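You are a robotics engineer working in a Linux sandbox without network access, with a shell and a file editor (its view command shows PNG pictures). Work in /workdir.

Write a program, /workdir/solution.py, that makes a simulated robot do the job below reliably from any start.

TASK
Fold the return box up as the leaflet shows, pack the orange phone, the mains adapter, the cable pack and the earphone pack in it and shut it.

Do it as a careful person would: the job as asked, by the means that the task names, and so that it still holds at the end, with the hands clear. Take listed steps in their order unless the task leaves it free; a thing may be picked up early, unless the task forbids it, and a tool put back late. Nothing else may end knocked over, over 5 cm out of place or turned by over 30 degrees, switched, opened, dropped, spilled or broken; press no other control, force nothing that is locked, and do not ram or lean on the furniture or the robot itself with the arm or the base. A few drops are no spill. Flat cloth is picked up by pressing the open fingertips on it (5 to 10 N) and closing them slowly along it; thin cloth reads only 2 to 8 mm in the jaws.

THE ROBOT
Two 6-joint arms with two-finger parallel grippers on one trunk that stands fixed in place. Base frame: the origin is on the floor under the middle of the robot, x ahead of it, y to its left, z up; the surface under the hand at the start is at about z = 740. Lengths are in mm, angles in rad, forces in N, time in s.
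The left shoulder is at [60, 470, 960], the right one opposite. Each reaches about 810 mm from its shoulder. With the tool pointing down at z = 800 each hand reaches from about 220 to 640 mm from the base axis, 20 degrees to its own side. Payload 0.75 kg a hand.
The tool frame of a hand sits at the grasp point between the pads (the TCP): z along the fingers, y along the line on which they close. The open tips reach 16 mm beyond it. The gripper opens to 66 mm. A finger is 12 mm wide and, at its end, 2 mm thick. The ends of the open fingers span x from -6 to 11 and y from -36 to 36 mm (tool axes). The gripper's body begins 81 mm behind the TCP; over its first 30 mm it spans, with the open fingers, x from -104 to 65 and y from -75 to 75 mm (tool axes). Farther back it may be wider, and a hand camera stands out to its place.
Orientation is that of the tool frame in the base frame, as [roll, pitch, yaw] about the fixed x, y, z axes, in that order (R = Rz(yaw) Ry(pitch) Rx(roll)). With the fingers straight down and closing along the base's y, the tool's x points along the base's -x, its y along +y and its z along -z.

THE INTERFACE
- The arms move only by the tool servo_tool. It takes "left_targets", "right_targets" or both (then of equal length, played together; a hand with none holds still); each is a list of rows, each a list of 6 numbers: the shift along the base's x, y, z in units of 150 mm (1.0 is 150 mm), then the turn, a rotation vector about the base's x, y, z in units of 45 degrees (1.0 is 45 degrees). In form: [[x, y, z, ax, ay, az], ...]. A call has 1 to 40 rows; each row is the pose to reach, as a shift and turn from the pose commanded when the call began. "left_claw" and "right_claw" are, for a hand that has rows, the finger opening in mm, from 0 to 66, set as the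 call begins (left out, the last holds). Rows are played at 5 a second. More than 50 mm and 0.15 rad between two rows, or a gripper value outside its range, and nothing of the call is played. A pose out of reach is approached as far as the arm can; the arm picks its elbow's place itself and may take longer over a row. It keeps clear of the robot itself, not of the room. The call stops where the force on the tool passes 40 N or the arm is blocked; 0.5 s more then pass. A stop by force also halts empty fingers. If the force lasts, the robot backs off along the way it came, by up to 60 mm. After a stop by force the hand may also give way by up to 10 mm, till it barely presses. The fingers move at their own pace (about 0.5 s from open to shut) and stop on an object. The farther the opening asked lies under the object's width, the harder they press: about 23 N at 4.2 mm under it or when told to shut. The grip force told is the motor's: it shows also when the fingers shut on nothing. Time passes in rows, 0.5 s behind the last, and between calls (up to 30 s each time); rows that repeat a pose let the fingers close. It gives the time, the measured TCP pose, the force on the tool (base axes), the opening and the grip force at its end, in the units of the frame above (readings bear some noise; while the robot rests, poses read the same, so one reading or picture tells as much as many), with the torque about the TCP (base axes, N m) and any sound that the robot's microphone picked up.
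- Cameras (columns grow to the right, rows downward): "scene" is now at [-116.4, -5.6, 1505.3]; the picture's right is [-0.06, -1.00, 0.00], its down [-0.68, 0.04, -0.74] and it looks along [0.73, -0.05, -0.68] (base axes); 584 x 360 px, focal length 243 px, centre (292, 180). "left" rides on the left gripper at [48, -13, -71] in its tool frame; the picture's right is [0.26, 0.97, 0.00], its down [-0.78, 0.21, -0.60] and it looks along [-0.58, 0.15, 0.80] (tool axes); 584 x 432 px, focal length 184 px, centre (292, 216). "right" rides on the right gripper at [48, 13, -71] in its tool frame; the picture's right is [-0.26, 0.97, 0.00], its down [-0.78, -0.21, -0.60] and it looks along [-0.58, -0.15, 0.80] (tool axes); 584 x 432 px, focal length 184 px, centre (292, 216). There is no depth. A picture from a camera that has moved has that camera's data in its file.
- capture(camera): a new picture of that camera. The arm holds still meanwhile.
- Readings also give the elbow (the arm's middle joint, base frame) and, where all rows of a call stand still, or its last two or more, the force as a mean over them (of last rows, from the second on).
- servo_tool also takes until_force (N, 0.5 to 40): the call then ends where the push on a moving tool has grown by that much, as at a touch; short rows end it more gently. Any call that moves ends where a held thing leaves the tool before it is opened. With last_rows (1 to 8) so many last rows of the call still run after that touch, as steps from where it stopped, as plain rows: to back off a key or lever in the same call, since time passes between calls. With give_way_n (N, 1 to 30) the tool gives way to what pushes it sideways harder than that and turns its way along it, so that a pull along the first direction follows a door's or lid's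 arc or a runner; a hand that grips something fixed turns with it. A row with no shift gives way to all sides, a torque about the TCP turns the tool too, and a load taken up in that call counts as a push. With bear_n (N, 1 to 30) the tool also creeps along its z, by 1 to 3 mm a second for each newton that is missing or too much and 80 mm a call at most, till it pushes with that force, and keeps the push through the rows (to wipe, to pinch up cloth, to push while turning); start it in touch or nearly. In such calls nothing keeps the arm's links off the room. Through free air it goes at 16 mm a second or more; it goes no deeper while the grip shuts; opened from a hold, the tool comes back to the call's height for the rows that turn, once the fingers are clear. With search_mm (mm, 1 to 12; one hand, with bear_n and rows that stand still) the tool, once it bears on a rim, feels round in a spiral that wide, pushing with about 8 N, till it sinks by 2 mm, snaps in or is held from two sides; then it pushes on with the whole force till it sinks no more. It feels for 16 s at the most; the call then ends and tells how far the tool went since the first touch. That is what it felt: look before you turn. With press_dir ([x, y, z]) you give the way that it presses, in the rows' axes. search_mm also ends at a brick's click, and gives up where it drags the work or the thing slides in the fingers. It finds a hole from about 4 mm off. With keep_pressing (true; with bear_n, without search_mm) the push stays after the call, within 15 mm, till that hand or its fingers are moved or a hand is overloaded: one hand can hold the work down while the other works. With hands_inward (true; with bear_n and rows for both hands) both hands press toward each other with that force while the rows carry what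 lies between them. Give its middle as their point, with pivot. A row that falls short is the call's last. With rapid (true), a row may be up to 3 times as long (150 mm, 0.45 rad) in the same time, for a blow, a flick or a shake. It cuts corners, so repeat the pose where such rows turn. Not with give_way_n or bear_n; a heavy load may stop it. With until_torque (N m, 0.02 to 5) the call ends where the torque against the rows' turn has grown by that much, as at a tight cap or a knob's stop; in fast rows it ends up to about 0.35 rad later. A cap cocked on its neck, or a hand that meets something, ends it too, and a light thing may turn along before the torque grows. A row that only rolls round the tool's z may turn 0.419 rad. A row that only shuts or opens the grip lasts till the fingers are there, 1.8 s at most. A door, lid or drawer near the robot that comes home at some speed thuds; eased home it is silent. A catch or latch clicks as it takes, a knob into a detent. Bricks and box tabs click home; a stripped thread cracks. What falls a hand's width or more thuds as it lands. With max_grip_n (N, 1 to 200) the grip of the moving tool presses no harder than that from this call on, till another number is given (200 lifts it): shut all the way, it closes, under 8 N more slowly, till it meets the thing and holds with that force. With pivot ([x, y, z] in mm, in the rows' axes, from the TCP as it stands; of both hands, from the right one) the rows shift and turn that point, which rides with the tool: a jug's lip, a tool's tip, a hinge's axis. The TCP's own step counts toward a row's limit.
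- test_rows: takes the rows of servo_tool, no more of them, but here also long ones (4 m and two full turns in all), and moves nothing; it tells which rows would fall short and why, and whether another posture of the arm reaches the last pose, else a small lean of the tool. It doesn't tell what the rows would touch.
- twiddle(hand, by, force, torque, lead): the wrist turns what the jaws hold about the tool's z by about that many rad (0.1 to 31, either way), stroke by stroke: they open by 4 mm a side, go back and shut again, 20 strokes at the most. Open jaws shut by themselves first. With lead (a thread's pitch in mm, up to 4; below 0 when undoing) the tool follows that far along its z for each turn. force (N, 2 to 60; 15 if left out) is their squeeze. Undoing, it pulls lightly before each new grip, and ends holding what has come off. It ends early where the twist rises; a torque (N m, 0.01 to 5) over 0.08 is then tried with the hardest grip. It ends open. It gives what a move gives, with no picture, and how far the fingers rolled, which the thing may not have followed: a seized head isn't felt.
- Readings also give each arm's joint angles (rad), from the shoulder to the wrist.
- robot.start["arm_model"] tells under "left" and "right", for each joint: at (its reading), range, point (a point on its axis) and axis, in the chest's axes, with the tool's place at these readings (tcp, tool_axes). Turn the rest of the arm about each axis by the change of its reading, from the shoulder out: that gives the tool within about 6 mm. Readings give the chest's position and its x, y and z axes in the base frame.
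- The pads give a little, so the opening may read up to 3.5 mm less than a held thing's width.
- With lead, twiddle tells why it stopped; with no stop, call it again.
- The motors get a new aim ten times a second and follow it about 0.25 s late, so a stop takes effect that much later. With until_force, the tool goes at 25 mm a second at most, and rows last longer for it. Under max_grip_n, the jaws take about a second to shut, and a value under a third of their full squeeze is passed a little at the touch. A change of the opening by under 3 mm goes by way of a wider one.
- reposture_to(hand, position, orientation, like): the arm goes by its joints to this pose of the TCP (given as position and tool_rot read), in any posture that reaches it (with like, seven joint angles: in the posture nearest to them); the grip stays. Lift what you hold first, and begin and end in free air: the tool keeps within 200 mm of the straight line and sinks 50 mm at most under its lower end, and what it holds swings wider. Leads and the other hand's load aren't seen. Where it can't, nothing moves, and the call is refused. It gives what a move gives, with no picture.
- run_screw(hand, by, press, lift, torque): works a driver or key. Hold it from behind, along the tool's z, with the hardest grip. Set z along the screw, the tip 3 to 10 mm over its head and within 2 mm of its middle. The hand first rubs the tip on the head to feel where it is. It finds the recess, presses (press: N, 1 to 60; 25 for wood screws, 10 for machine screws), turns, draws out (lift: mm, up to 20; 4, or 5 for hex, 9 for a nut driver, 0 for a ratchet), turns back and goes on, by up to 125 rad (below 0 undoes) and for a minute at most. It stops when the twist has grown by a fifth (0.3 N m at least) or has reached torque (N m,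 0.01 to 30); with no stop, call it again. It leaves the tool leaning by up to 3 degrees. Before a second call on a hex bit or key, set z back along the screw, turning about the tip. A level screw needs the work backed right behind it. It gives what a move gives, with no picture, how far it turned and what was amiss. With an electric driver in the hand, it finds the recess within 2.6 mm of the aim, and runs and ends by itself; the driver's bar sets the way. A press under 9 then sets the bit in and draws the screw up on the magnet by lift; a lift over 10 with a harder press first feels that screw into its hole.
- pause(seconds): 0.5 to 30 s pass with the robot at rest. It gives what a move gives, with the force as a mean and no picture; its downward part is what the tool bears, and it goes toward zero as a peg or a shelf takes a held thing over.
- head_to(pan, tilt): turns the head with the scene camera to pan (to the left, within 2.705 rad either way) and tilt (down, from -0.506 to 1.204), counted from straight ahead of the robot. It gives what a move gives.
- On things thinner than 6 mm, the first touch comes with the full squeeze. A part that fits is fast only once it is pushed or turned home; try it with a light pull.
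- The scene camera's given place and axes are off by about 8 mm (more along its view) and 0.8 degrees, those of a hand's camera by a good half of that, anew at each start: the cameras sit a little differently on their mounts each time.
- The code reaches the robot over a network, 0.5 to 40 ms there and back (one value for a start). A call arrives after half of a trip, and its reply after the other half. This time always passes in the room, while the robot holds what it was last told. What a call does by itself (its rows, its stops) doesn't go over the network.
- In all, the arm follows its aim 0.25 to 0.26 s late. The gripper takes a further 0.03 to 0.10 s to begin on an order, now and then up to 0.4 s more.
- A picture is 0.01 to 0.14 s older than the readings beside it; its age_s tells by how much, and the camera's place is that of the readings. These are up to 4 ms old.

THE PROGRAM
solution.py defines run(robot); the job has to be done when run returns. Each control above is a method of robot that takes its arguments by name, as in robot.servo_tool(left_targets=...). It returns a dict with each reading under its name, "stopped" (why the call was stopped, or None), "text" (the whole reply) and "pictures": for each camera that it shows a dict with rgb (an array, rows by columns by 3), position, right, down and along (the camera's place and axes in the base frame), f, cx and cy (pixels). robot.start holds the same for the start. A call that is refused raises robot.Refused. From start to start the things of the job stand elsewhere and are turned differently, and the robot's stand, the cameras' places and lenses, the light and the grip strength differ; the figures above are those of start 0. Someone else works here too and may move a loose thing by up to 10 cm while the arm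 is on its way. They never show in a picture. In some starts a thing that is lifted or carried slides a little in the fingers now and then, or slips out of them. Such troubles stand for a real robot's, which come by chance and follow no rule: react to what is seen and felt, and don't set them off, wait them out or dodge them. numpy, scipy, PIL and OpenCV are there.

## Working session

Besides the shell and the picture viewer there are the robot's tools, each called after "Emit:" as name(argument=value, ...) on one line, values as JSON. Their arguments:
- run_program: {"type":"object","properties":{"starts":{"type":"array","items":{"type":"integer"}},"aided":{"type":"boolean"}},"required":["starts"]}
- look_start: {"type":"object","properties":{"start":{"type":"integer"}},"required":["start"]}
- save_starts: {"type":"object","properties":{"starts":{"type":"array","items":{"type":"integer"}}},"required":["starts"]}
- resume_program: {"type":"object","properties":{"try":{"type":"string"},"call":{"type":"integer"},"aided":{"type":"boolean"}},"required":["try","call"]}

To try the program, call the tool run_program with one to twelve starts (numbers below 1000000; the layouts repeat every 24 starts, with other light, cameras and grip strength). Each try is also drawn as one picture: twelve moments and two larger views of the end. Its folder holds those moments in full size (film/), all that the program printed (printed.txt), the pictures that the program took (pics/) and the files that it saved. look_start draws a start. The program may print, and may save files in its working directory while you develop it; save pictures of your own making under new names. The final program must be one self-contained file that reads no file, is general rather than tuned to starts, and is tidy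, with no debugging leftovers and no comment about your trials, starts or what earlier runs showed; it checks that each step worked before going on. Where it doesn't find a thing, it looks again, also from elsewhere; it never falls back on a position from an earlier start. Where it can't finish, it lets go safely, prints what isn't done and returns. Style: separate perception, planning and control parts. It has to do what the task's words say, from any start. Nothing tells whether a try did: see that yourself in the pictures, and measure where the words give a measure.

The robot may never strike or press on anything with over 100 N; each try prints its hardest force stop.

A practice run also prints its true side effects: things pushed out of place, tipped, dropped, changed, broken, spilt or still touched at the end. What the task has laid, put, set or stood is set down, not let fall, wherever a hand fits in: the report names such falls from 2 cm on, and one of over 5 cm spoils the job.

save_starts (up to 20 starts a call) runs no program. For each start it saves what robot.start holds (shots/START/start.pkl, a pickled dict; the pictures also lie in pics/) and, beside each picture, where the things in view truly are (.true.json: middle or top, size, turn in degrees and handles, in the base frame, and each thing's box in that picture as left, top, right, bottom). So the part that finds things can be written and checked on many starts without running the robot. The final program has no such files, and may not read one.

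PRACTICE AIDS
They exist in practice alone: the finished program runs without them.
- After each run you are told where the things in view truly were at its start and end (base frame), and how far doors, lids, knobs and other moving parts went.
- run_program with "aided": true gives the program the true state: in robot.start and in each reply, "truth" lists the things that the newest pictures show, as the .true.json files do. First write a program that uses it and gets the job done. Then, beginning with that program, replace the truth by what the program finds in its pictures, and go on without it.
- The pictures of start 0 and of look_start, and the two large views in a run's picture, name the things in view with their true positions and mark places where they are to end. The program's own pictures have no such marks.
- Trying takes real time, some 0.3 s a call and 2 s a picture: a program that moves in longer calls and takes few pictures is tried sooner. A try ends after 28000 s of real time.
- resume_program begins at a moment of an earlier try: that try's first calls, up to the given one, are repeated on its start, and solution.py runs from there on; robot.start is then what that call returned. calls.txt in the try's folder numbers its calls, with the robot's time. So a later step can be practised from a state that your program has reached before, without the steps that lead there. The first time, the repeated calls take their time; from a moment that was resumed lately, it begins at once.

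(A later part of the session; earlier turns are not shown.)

```bash
cd /workdir && cat src/plan.py src/blank.py src/kin.py
```

```text
from blank import *

SHOULDERS = {"left": np.array([60.0, 470.0, 960.0]), "right": np.array([60.0, -470.0, 960.0])}
TIP_Z, TIP_X, TIP_HALF_WIDTH = 16.0, 4.0, 5.0
PAD_SPLAY = 4.5
WIDE = 66.0
RAMP = 7.0
GRIP_RATE = 5.5         # N of squeeze for each mm that the opening asked lies under the width
PADS_SHARE = 0.62       # the part of that distance by which the pads give


class Stance:
    """A fingertip's place, the hand's lean and its push, all in the blank's frame.

    lean gives the degrees by which the hand leans toward x and toward y; the fingers close at right
    angles to across. With finger, tip is the pad's end of the finger that lies in that direction.
    The camera lies on the shoulder's side, or toward across if the stance is fixed.
    """

    def __init__(self, tip, lean, across, finger=None, opening=0.0, push=(0, 0, 0), lowest=False, fixed=False):
        self.tip, self.lean, self.across = np.array(tip, float), np.array(lean, float), np.array(across, float)
        self.finger, self.opening, self.push, self.lowest = finger, opening, np.array(push, float), lowest
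        self.fixed = fixed

    def but(self, shift=(0, 0, 0), **changes):
        other = Stance(**{**vars(self), **changes})
        other.tip = other.tip + shift
        return other

    def back(self, distance):
        """The same stance, drawn back along the fingers."""
        return self.but(distance * unit(np.r_[np.tan(np.radians(self.lean)), 1.0]))

    def pose(self, place, hand):
        """The tool's pose in the base frame, with the blank's frame at place, and the tip in tool axes."""
        axes, tip = place[:3, :3], apply(place, self.tip)
        z = -unit(axes @ np.r_[np.tan(np.radians(self.lean)), 1.0])
        y = unit(np.cross(z, axes @ self.across))
        if not self.fixed and (axes @ self.across)[:2] @ (SHOULDERS[hand] - tip)[:2] < 0:
            y = -y
        x = np.cross(y, z)
        point = np.array([TIP_X, 0.0, TIP_Z])
        if self.lowest:
            point[0] -= TIP_HALF_WIDTH * np.sign(x[2])
        if self.finger is not None:
            point[1] = self.opening / 2 * np.sign(y @ axes @ self.finger)
        tool = np.c_[x, y, z]
        return frame(tool, tip - tool @ point), point


def lean_of(outward, ramp, along):
    """Lean of a hand that tips outward by ramp and, about its closing line, by the vector along."""
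    return outward[:2] * ramp + np.degrees(np.arctan(np.tan(np.radians(along)) / np.cos(np.radians(ramp))))


def hold_stance(x, y, lean, press=0.0):
    """Both open fingertips on a flat panel."""
    return Stance((x, y, HALF_CARD), lean, EY, opening=WIDE, push=-press * UP, lowest=True)


def blend(keys, step):
    """Crease angles that lead through the given sets of angles in steps of about so many degrees."""
    keys = [np.array(k, float) for k in keys]
    rows = [keys[0]]
    for first, last in zip(keys, keys[1:]):
        count = int(np.abs(last - first).sum() / step) + 1
        rows += [first + (last - first) * (k + 1) / count for k in range(count)]
    return rows


class Edge:
    """The free edge at the end of a run of panels whose parent lies flat, worked with the outer finger's pad."""

    def __init__(self, names, shift, along, opening=WIDE):
        self.names, self.along, self.opening = list(names), np.array(along, float), opening
        self.panel = PANELS[self.names[-1]]
        self.outward = self.panel.outward
        self.end = self.panel.hinge + shift + self.panel.length * self.outward - HALF_CARD * UP

    def radial(self, angle):
        return np.cos(np.radians(angle)) * self.outward + np.sin(np.radians(angle)) * UP

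    def corner(self, angles):
        """The edge's outer corner."""
        return apply(folded(dict(zip(self.names, angles)))[self.names[-1]], self.end)

    def stance(self, angles, margin=0.0, gap=0.0, push=(0, 0, 0), ramp=RAMP, opening=WIDE):
        """The pad lies gap outside the edge, with its tip margin past it."""
        tip = self.corner(angles) + gap * self.outward - margin * self.radial(max(sum(angles), 90 - ramp - PAD_SPLAY))
        tip[2] = max(tip[2], -HALF_CARD)
        return Stance(tip, lean_of(self.outward, ramp, self.along), self.panel.axis, self.outward, opening, push, True)

    def prise(self, top, squeeze, opening):
        """Raise the flat edge by the pad's hold on it."""
        return [self.stance(a, 0, 0, -self.outward * squeeze, RAMP, opening) for a in blend([np.zeros(len(top)), top], 2.0)[1:]]

    def bending_force(self, angles, rest, margin):
        """The push at the edge that bends the crease which gives way first."""
        lengths = np.cumsum([PANELS[n].length for n in self.names][::-1])[::-1] - margin
        forces = [crease_torque(n, a, r) / length for n, a, r, length in zip(self.names, angles, rest, lengths)]
        return forces[0] if angles[0] < 85 else forces[-1]

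    def sweep(self, keys, ramp=RAMP):
        """Push an edge that stands off the table on through the given sets of angles."""
        margin, stances = min(10.0, self.corner(keys[0])[2] + HALF_CARD), []
        for angles in blend(keys, 6.0):
            slope = sum(angles)
            push = self.radial(slope + 90) * (self.bending_force(angles, keys[0], margin * (slope > 85)) + np.interp(slope, [125, 150], [0, 3]))
            push -= self.radial(slope) * np.interp(slope, [35, 70], [4.0, 0.0])
            lean = np.interp(slope, [30, 90], [RAMP, ramp])
            stances.append(self.stance(angles, margin, 0, push, lean, self.opening if slope > 45 else WIDE))
        return stances


def plough(edge, start, radius, top, ramp=35.0, force=4.0):
    """The outer fingertip slides in under a raised edge and lifts it on an arc about the first crease."""
    hinge = PANELS[edge.names[0]].hinge - HALF_CARD * UP + (edge.end @ edge.panel.axis) * edge.panel.axis
    lean = lean_of(edge.outward, ramp, edge.along)
    way = [(r, 0.0, -2 * edge.outward) for r in np.arange(start, radius, -4.0)]
    way += [(radius, a, edge.radial(a + 90) * force) for a in np.r_[np.arange(0, top - 2, 6.0), top]]
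    return [Stance(hinge + r * edge.radial(a), lean, edge.panel.axis, edge.outward, WIDE, push, True) for r, a, push in way]


def ear_swing(name, side_angle, rest, top, height=22.0, radius=46.0):
    """Shut fingers swing an ear in about its upright crease."""
    panel = PANELS[name]
    sign, end = np.sign(panel.hinge[:2])
    spot = np.array([sign * (99 + height), panel.hinge[1], 0.0]) + panel.outward * radius
    rows, lean = [], 35.0 if end > 0 else 20.0
    for angle in np.r_[np.arange(min(rest, 75) - 16, top - 3, 9.0), top]:
        place = folded({panel.parent: side_angle, name: angle})[name]
        rows.append(Stance(apply(place, spot) - place[:3, 2] * np.interp(angle, [0, 90], [14, 7]), (0, end * lean), EY))
    return rows


def side_push(side):
    """Shut fingers push a side wall upright from outside."""
    sign = SIDES[side]
    return [Stance((sign * x, -35, 38), (0, -25), EY) for x in (128, 120, 112, 106, 102, 100)]


def on_inner_wall(keys):
    """The inner fingertip bears on the inner wall, so far from its crease; the outer one comes to back the front wall."""
    stances = []
    for *angles, radius in blend(keys, 8.0):
        place, slope = folded(dict(zip(FRONT, angles)))["inner wall"], sum(angles) - 180
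        tip = apply(place, [0, -130 - radius, -HALF_CARD]) - np.interp(slope, [-45, 0], [2, 0]) * EY
        lean = np.interp(slope, [0, 60], [26, 2]) if radius > 31 else 26.0
        opening = 52.0 if radius < 31 or slope < 0 else 4 * np.ceil((tip[1] + 77) / np.cos(np.radians(lean)) / 4)
        force = 75 / (radius + 7) if angles[0] > 86 else 2.5 * (len(stances) > 0)
        stances.append(Stance(tip, (0, -lean), EX, EY, opening, force * place[:3, 2]))
    return stances


def roll_over(rest):
    """Roll the inner wall over the ears.

    Bearing far from the creases spares the front wall; but if the wall top's crease is not the more bent of the two,
    it only gives when the finger bears close by.
    """
    wall, top = rest[0], min(0.4 * (rest[1] + rest[2]), 15.0)
    inner = rest[1] + rest[2] - top
    close = np.interp(rest[1] - rest[2], [-30, -5, 6], [3, 13, 26])
    return on_inner_wall([(wall, top, inner, close), (88, top + 6, inner, close), (89, 48, inner + 2, close),
                          (89, 54, inner + 4, 32), (89, 92, min(inner + 8, 50), 32), (89, 95, 55, 32)])


def roll_again(wall):
    """The inner wall hangs over the ears already: the outer fingertip raises the front wall, then the inner comes down."""
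    places = [folded({"front wall": angle})["front wall"] for (angle,) in blend([[wall - 6], [89]], 5.0)]
    rows = [Stance(apply(place, [0, -109, -HALF_CARD]), (0, -42), EX, -EY, 62.0, 2.0 * place[:3, 2]) for place in places]
    rows += [rows[-1].but(lean=(0, -lean), opening=opening) for lean, opening in ((34, 56.0), (26, 50.0), (20, 44.0))]
    return rows + on_inner_wall([(89, 55, 60, 32), (89, 75, 55, 37), (89, 95, 55, 40)])


def reach_behind(top):
    """The inner fingertip slides down the inner wall to the base, just beyond the wall's lower edge."""
    return [Stance((0, y, z), (0, 3), EX, EY, 32.0) for y, z in ((-48, 17), (-47, 12), (-46, 7), (-46, 3)) if z < top]


def pinch_wall():
    """The outer finger stays on the front wall while the inner one draws the tabs over the base."""
    return [Stance((0, -76, z), (0, 3), EX, -EY, opening) for opening, z in ((26, 3), (22, 3), (18, 6), (14, 10), (10, 15), (10, 20))]


def wall_grip(opening=34.0):
    """The fingers astride the finished front wall, which serves as a handle."""
    return Stance((0, -70.5, 24), (5, 0), EX, opening=opening, fixed=True)


def lid_point(back, lid, x, along, depth=-HALF_CARD):
    """A point so far along the lid from its hinge, and so deep under its middle plane."""
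    return apply(folded({"back wall": back, "lid": lid})["lid"], [x, 123 + along, depth])


def on_flap(back, flap, opening, pull=0.0):
    """The fingers astride the flap; a pull keeps the lid in line with the back wall."""
    place = folded({"back wall": back, "flap": flap})["flap"]
    tip = apply(place, [0, 276, 0]) + pull * rot([np.radians(back), 0, 0])[:, 1]
    return Stance(tip, (8, 90 - back - flap), EX, opening=opening)


def push_lid(keys, along=122.0):
    """Shut fingers push the lid's back through the given angles of the back wall and the lid."""
    return [Stance(lid_point(b, l, 0, along, -5.0), (0, 44), EY) for b, l in blend(keys, 7.0)]


def tip_lid(wall, lid):
    """Raise the back wall and tip the lid over. A lid that is bent already would land its wings on the ears if pushed high up."""
    if lid > 30:
        keys = ((wall - 6, lid, 8.0), (92, lid, 8.0), (91, lid + 6, 30.0), (90, 62, 55.0), (89, 67, 55.0))
    else:
        keys = ((wall - 6, lid, 110.0), (92, 24, 110.0), (92, 30, 90.0), (91, 38, 90.0), (91, 45, 70.0), (90, 52, 55.0), (89, 67, 55.0))
    return [push_lid([(b, l)], along)[0] for b, l, along in blend(np.array(keys) * [1, 1, 0.4], 8.0) * np.array([1, 1, 2.5])]


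def backstop(end):
    """Both fingertips stand against the front wall (-1) or the back wall (1) from outside."""
    return Stance((0, end * 81, 28), (0, end * 38), EY, opening=WIDE)


def spanning(inner, outer, push=0.0):
    """The fingertips at two points of the box's middle plane, the outer one toward the front."""
    span = inner - outer
    return Stance(outer, (0, -np.degrees(np.arctan2(span[2], span[1]))), EX, -EY, np.linalg.norm(span), (0, push, -push))


def astride_corner(lid, flap, gap=0.0, push=0.0):
    """One fingertip lies on the lid and one on the flap, on either side of their crease."""
    flap_place = folded({"back wall": 89, "lid": lid, "flap": flap})["flap"]
    return spanning(lid_point(89, lid, 0, 114, -HALF_CARD - gap), apply(flap_place, [0, 284, -HALF_CARD - gap]), push)


def lower_lid():
    """The inner fingertip keeps the lid down and lowers it, while the outer one leaves the flap over the front wall."""
    keys = ((80, -31, -17), (80, -39, -11), (81, -48, -4), (82, -57, 0), (85, -57, 0), (88, -57, 0), (91, -57, 0))
    return [spanning(lid_point(89, lid, 0, 112), lid_point(89, lid, 0, 112) + (0, y, z)).but(push=-2 * UP) for lid, y, z in keys]
from kin import *

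TABLE_Z = 740.0
HALF_CARD = 1.5
CREASE_RATE = 1.85      # N mm for each rad and each mm of crease
CREASE_KEEPS = 0.62     # the part of a held fold that stays
CREASE_PLAY = 15.0      # degrees that a crease bends without taking a set
EX, EY = np.eye(3)[:2]
SIDES = {"near": 1, "far": -1}
ITEMS = {"orange phone": (108.0, 46.0, 16.0), "mains adapter": (50.0, 38.0, 22.0),
         "cable pack": (70.0, 46.0, 20.0), "earphone pack": (62.0, 44.0, 19.0)}


class Panel:
    """One panel of the blank, in the flat blank's frame: x to the near side, y to the lid."""

    def __init__(self, parent, hinge, outward, outline):
        self.parent = parent
        self.hinge = np.array([*hinge, 0.0])
        self.outward = np.array([*outward, 0.0])
        self.axis = np.cross(self.outward, UP)
        self.outline = np.array(outline, float)
        corners = np.c_[self.outline, np.zeros(len(outline))] - self.hinge
        self.length = float((corners @ self.outward).max())
        self.width = float(np.ptp(corners @ self.axis))


def both_halves(half):
    return half + [(-x, y) for x, y in reversed(half)]


def cut_blank():
    panels = {
        "base": Panel(None, (0, 0), (0, 1), both_halves([(99, -74), (99, 74)])),
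        "front wall": Panel("base", (0, -74), (0, -1), both_halves([(100.5, -123), (100.5, -74)])),
        "wall top": Panel("front wall", (0, -123), (0, -1), both_halves([(96.5, -130), (96.5, -123)])),
        "inner wall": Panel("wall top", (0, -130), (0, -1), both_halves([(94, -176.3), (96.5, -130)])),
        "back wall": Panel("base", (0, 74), (0, 1), both_halves([(99, 74), (99, 123)])),
        "lid": Panel("back wall", (0, 123), (0, 1), both_halves([(94.5, 123), (94.5, 261)])),
        "flap": Panel("lid", (0, 261), (0, 1), both_halves([(89.5, 261), (78.5, 301)])),
    }
    parts = {
        "side": ("base", (99, 0), (1, 0), [(99, -70.75), (148.6, -70.75), (148.6, 70.75), (99, 70.75)]),
        "front ear": ("side", (124, -70.75), (0, -1),
                      [(102.3, -129.7), (136.5, -129.7), (147, -109), (147, -70.75), (102.3, -70.75)]),
        "back ear": ("side", (124, 70.75), (0, 1),
                     [(102.3, 70.75), (147, 70.75), (147, 107.5), (136.5, 126.7), (102.3, 126.7)]),
        "wing": ("lid", (94.5, 192), (1, 0), [(94.5, 129.5), (103, 132), (111, 137.5), (118, 145), (124, 153.5),
                                              (136, 174), (136, 238.5), (94.5, 254)]),
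    }
    for side, sign in SIDES.items():
        for name, (parent, hinge, outward, outline) in parts.items():
            flip = np.array([sign, 1])
            parent = f"{side} side" if parent == "side" else parent
            panels[f"{side} {name}"] = Panel(parent, flip * hinge, flip * outward, (flip * np.array(outline))[::sign])
    return panels


PANELS = cut_blank()
FRONT = ["front wall", "wall top", "inner wall"]
CREASES = [name for name, panel in PANELS.items() if panel.parent]
LOCKED = {"front wall": 90.0, "wall top": 84.0, "inner wall": 96.0, "near side": 89.0, "far side": 89.0,
          "near front ear": 90.0, "far front ear": 90.0}
TABS = (36.0, 73.0)     # the span in x of the inner wall's tabs


def carried_by(name):
    """The panel and all that hang on it."""
    return [name] + [n for child, panel in PANELS.items() if panel.parent == name for n in carried_by(child)]


def folded(angles):
    """For each panel, the frame that takes its flat points to where the angles (degrees) put them."""
    frames = {"base": np.eye(4)}
    for name, panel in PANELS.items():
        if panel.parent:
            turn = panel.axis * np.radians(angles.get(name, 0.0))
            frames[name] = frames[panel.parent] @ turn_about(panel.hinge, turn)
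    return frames


def box_corners(place, angles, name):
    outline = PANELS[name].outline
    return apply(place @ folded(angles)[name], np.c_[outline, np.zeros(len(outline))])


def item_corners(name, pose, margin=0.0):
    """An item's frame lies under its middle, with x along its length."""
    length, width, height = np.add(ITEMS[name], [2 * margin, 2 * margin, 0])
    return apply(pose, block((-length / 2, length / 2), (-width / 2, width / 2), (0, height)))


def rest_after(angle):
    """Where a crease comes to rest after it was held at this angle."""
    return CREASE_KEEPS * max(angle - CREASE_PLAY + 4, 0.0)


def crease_torque(name, angle, rest):
    """N mm that it takes to bring a crease to this angle."""
    bend = np.clip(angle - rest, 0, CREASE_PLAY)
    return CREASE_RATE * PANELS[name].width * np.radians(bend)
import numpy as np
from scipy.spatial.transform import Rotation

HANDS = ("left", "right")
UP = np.array([0.0, 0.0, 1.0])


class Trouble(Exception):
    """A move or a look did not go as planned."""


def unit(v):
    v = np.asarray(v, float)
    return v / np.linalg.norm(v)


def skew(v):
    return np.array([[0, -v[2], v[1]], [v[2], 0, -v[0]], [-v[1], v[0], 0]], float)


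def rot(vec):
    """Rotation matrix of a rotation vector."""
    angle = float(np.sqrt(vec[0] ** 2 + vec[1] ** 2 + vec[2] ** 2))
    if angle < 1e-12:
        return np.eye(3)
    k = skew(np.asarray(vec, float) / angle)
    return np.eye(3) + np.sin(angle) * k + (1 - np.cos(angle)) * k @ k


def rotvec(matrix):
    return Rotation.from_matrix(matrix).as_rotvec()


def frame(axes=None, origin=(0, 0, 0)):
    out = np.eye(4)
    if axes is not None:
        out[:3, :3] = axes
    out[:3, 3] = origin
    return out


def inverse(pose):
    return frame(pose[:3, :3].T, -pose[:3, :3].T @ pose[:3, 3])


def apply(pose, points):
    return np.asarray(points, float) @ pose[:3, :3].T + pose[:3, 3]


def turn_about(point, vec):
    axes = rot(vec)
    return frame(axes, np.asarray(point, float) - axes @ point)


def difference(goal, pose):
    """Shift and turn (base axes) that lead from pose to goal."""
    return np.r_[goal[:3, 3] - pose[:3, 3], rotvec(goal[:3, :3] @ pose[:3, :3].T)]


def displaced(pose, step):
    return frame(rot(step[3:]) @ pose[:3, :3], pose[:3, 3] + step[:3])


def raised(pose, height):
    return frame(pose[:3, :3], pose[:3, 3] + height * UP)


def upright(x, y, yaw, z):
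    return frame(rot(UP * yaw), [x, y, z])


def heading(vector):
    return float(np.arctan2(vector[1], vector[0]))


def read_pose(reply, hand):
    axes = Rotation.from_euler("xyz", reply[hand + "_tool_rot"]).as_matrix()
    return frame(axes, reply[hand + "_position"])


class Chain:
    """Kinematics of one arm, built from the arm model that the robot tells."""

    def __init__(self, start, hand):
        model = start["arm_model"][hand]
        chest = frame(np.array(start["chest axes"]).T, start["chest position"])
        self.used = [i for i, (lo, hi) in enumerate(model["range"]) if hi > lo]
        self.zero = np.array(model["at"])[self.used]
        self.limits = np.array(model["range"])[self.used]
        self.points = apply(chest, np.array(model["point"])[self.used])
        self.axes = np.array([unit(chest[:3, :3] @ model["axis"][i]) for i in self.used])
        tool = Rotation.from_matrix(np.array(model["tool_axes"]).T).as_matrix()
        self.tool = chest @ frame(tool, model["tcp"])

    def forward(self, q, links=None):
        """Tool pose and Jacobian (mm and rad for each rad of the joints)."""
        pose, points, axes = np.eye(4), [], []
        for point, axis, angle in zip(self.points, self.axes, q - self.zero):
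            points.append(apply(pose, point))
            axes.append(pose[:3, :3] @ axis)
            pose = pose @ turn_about(point, axis * angle)
        pose = pose @ self.tool
        points, axes = np.array(points), np.array(axes)
        if links is not None:
            links.extend([points, axes])
        return pose, np.vstack([np.cross(axes, pose[:3, 3] - points).T, axes.T])

    def solve(self, goal, q):
        """Joint angles for a tool pose, near q, and what is left of the error in mm."""
        q = np.array(q, float)
        scale = np.array([1, 1, 1, 200, 200, 200.0])
        for _ in range(40):
            pose, jac = self.forward(q)
            error = difference(goal, pose) * scale
            if np.linalg.norm(error) < 0.02:
                break
            jac = jac * scale[:, None]
            step = np.linalg.solve(jac.T @ jac + 20 * np.eye(6), jac.T @ error)
            step *= min(1.0, 0.4 / np.abs(step).max())
            q = np.clip(q + step, self.limits[:, 0], self.limits[:, 1])
        return q, float(np.linalg.norm(error))

    def spare_reach(self, pose):
        """By how many mm the wrist could go farther out, before the arm is stretched or the shoulder at its stop."""
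        shoulder, elbow, wrist = self.points[[1, 2, 4]]
        upper, fore = np.linalg.norm(elbow - shoulder), np.linalg.norm(wrist - elbow)
        span = apply(pose @ inverse(self.tool), wrist) - shoulder
        lowest = np.arccos(unit(elbow - shoulder)[2]) + self.limits[1, 1] - self.zero[1] - 0.02
        rise = max(np.arccos(unit(span)[2]) - lowest, 0.0)
        return upper * np.cos(rise) + np.sqrt(max(fore ** 2 - (upper * np.sin(rise)) ** 2, 0.0)) - np.linalg.norm(span)

    def within_reach(self, pose, point):
        """The same tool pose, tilted toward the shoulder about a point of the fingers if it lies too far out."""
        tip = apply(pose, point)
        for _ in range(7):
            lack = 4 - self.spare_reach(pose)
            if lack < 0.1:
                break
            pose = turn_about(tip, unit(np.cross(UP, self.points[1] - tip)) * min(lack / 200, 0.1)) @ pose
        return pose

    def wrist_bend(self, pose):
        """The angle between forearm and tool at this pose; near zero the wrist would spin."""
        shoulder, elbow, wrist = self.points[[1, 2, 4]]
        upper, fore = np.linalg.norm(elbow - shoulder), np.linalg.norm(wrist - elbow)
        span = apply(pose @ inverse(self.tool), wrist) - shoulder
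        length = np.linalg.norm(span)
        dip = np.arccos(np.clip((fore ** 2 + length ** 2 - upper ** 2) / (2 * fore * length), -1, 1))
        forearm = rot(unit(np.cross(UP, span)) * dip) @ span / length
        return float(np.arccos(np.clip(forearm @ pose[:3, 2], -1, 1)))


def block(x, y, z):
    return np.array(np.meshgrid(x, y, z)).reshape(3, -1).T.astype(float)


def hand_parts(opening):
    """Convex parts of a hand in tool axes: the two fingers, the rails, the mount, the camera, the motor."""
    half = opening / 2
    finger = np.vstack([block((-1, 9), (half, half + 2), 16), block((-23, 19), (half + 4, half + 23), -40),
                        block((-32, 30), (half + 6, half + 29), -62), block((-32, 30), (half, half + 29), -81)])
    return [finger, finger * [1, -1, 1], block((-40, 25), (-75, 75), (-111, -81)),
            block((-104, -40), (-30, 30), (-155, -100)), block((25, 66), (-35, 35), (-108, -72)),
            block((-30, 30), (-35, 35), (-200, -111))]
```

```bash
cd /workdir && for f in kin blank see things eyes plan layout ctl hands folder packer job; do awk -v f=$f 'length>120 && !/# dev$/ {print f":"NR": "$0}' src/$f.py; done
```

```text
see:58:         return np.median(tint[unclipped if unclipped.sum() > 30 else table], axis=0), np.clip(level, *np.log(USUAL_LIGHT)) - level
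see:175:         parts = dict(points=points, pixels=pixels, normal=normal, slope=slope, free=free, plain=plain, error=error, panel=panel)
see:227:     rise = np.exp(sample(view.light, line + 0.7 * normal[:, None])) - np.exp(sample(view.light, line - 0.7 * normal[:, None]))
see:302:         change, mount, shake = np.zeros((6, len(self.state))), self.state[self.MOUNT[view.camera]], self.state[self.SHAKE]
see:340:         points, normal, shifts = (np.concatenate(part) for part in zip(*[match_finger(view, self.tool(view), s) for s in (-1, 1)]))
see:404:         scores = np.where(edges.free[:, None], strength - 0.4, 0.7 * strength - 0.3) - 0.6 * (1 - sample(view.card, within))
see:411:         sways[1:, poses] = np.random.default_rng(0).normal(size=(count - 1, poses.stop)) @ np.linalg.cholesky(doubt[poses, poses]).T
see:419:         tries = np.arange(max(-35.0 if "ear" in name.split() else -1.0, angle - 3 * spread), min(170.0, angle + 3 * spread), step)
things:93:         return [np.sum(self.mark * mask) / max(np.sum(self.counted * mask), 0.6 * mask.sum(), 1) for mask in (masks[0], masks[2] > masks[1])]
plan:95:         return [self.stance(a, 0, 0, -self.outward * squeeze, RAMP, opening) for a in blend([np.zeros(len(top)), top], 2.0)[1:]]
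plan:108:             push = self.radial(slope + 90) * (self.bending_force(angles, keys[0], margin * (slope > 85)) + np.interp(slope, [125, 150], [0, 3]))
plan:121:     return [Stance(hinge + r * edge.radial(a), lean, edge.panel.axis, edge.outward, WIDE, push, True) for r, a, push in way]
plan:143:     """The inner fingertip bears on the inner wall, so far from its crease; the outer one comes to back the front wall."""
plan:169:     """The inner wall hangs over the ears already: the outer fingertip raises the front wall, then the inner comes down."""
plan:171:     rows = [Stance(apply(place, [0, -109, -HALF_CARD]), (0, -42), EX, -EY, 62.0, 2.0 * place[:3, 2]) for place in places]
plan:183:     return [Stance((0, -76, z), (0, 3), EX, -EY, opening) for opening, z in ((26, 3), (22, 3), (18, 6), (14, 10), (10, 15), (10, 20))]
plan:209:     """Raise the back wall and tip the lid over. A lid that is bent already would land its wings on the ears if pushed high up."""
plan:213:         keys = ((wall - 6, lid, 110.0), (92, 24, 110.0), (92, 30, 90.0), (91, 38, 90.0), (91, 45, 70.0), (90, 52, 55.0), (89, 67, 55.0))
plan:214:     return [push_lid([(b, l)], along)[0] for b, l, along in blend(np.array(keys) * [1, 1, 0.4], 8.0) * np.array([1, 1, 2.5])]
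plan:225:     return Stance(outer, (0, -np.degrees(np.arctan2(span[2], span[1]))), EX, -EY, np.linalg.norm(span), (0, push, -push))
plan:237:     return [spanning(lid_point(89, lid, 0, 112), lid_point(89, lid, 0, 112) + (0, y, z)).but(push=-2 * UP) for lid, y, z in keys]
layout:49:             return abs(x - 402) + 2 * cramped + 100 * (-12 < inside < 17) + 10 * max(0.0, NEAREST_EDGE - corners[0][:, 0].min())
layout:133:             if (at_cells(finger_room, grip.fingertips(tool, grip.width + 8)).min() > 0 and tool[:3, 0] @ unit(outward) < 0.5
ctl:200:                     return self.play({h: poses[min(first, len(poses) - 1):] for h, poses in dense.items()}, claws, extras)
hands:85:         goals = {h: raised(self.arms[h].goal, TABLE_Z + height - low) for h, low in lows.items() if low < TABLE_Z + height - 1}
folder:31:         paths = {h: [hands.pose(h, s, place) for place in slide_path(self.box.place, goal, 6.0)] for h, s in holds.items()}
folder:32:         push = {h: holds[h].push + 7 * unit(path[-1][:3, 3] - self.arms[h].goal[:3, 3]) * [1, 1, 0] for h, path in paths.items()}
folder:41:         A run of panels buckles under the squeeze. It is lifted briskly, so that it does so at the crease nearer the base.
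folder:179:         """The pinching fingers slide down and drag the tabs into their slots; shut, they then press on the wall's ridge."""
folder:188:         hands.play({hand: [pinch.but(max(top - 2 * k, 4) * UP, push=-min(k / 3, 2.8) * grip * UP) for k in range(1, 12)]})
folder:199:         presses = [(62, 0), (59, 0), (56, 0)] + [(52, force) for force in (4, 8, 12, 16, 20, 24, 24, 12)] + [(55, 0), (65, 0)]
folder:279:         rows = [on_flap(b, f, 0.0, pull) for b, f, pull in blend([(back, flap, 0), (back + 4, flap - 2, 5), (50, flap - 9, 5)], 7.0)]
packer:84:         spot = free_spot(grip, bare & ~keep_clear, bare | box_footprint([self.box.place], {}, 20.0), self.arms[hand].chain)
job:78:             return [name for name, pose in self.eyes.items.items() if (footprint(item_corners(name, pose)) & area).any()]
job:97:         self.step("slide the box", lambda count: self.lies_at(place, count), lambda: self.folder.slide_box(place), 3, needed=False)
job:110:         self.step("fold in the back ears", self.stands(back, 84), lambda: self.folder.fold_back_ears(self.short(back, 84)))
job:111:         self.step("fold in the front ears", self.stands(front, 72), lambda: self.folder.fold_front_ears(self.short(front, 72)))
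job:123:             self.step(f"crease the {side} wing", self.stands([f"{side} wing"], 91, 1.5), lambda: self.folder.crease_wing(side), 5)
job:129:         self.step("square the back ears", self.stands(ears, 89, 2.0), lambda: self.folder.fold_back_ears(self.short(ears, 89)), 2, False)
job:163:         self.step("shut the box", lambda count: self.box.knows(["back wall", "lid"]) and self.folder.lid_slope() > 175, work)
```

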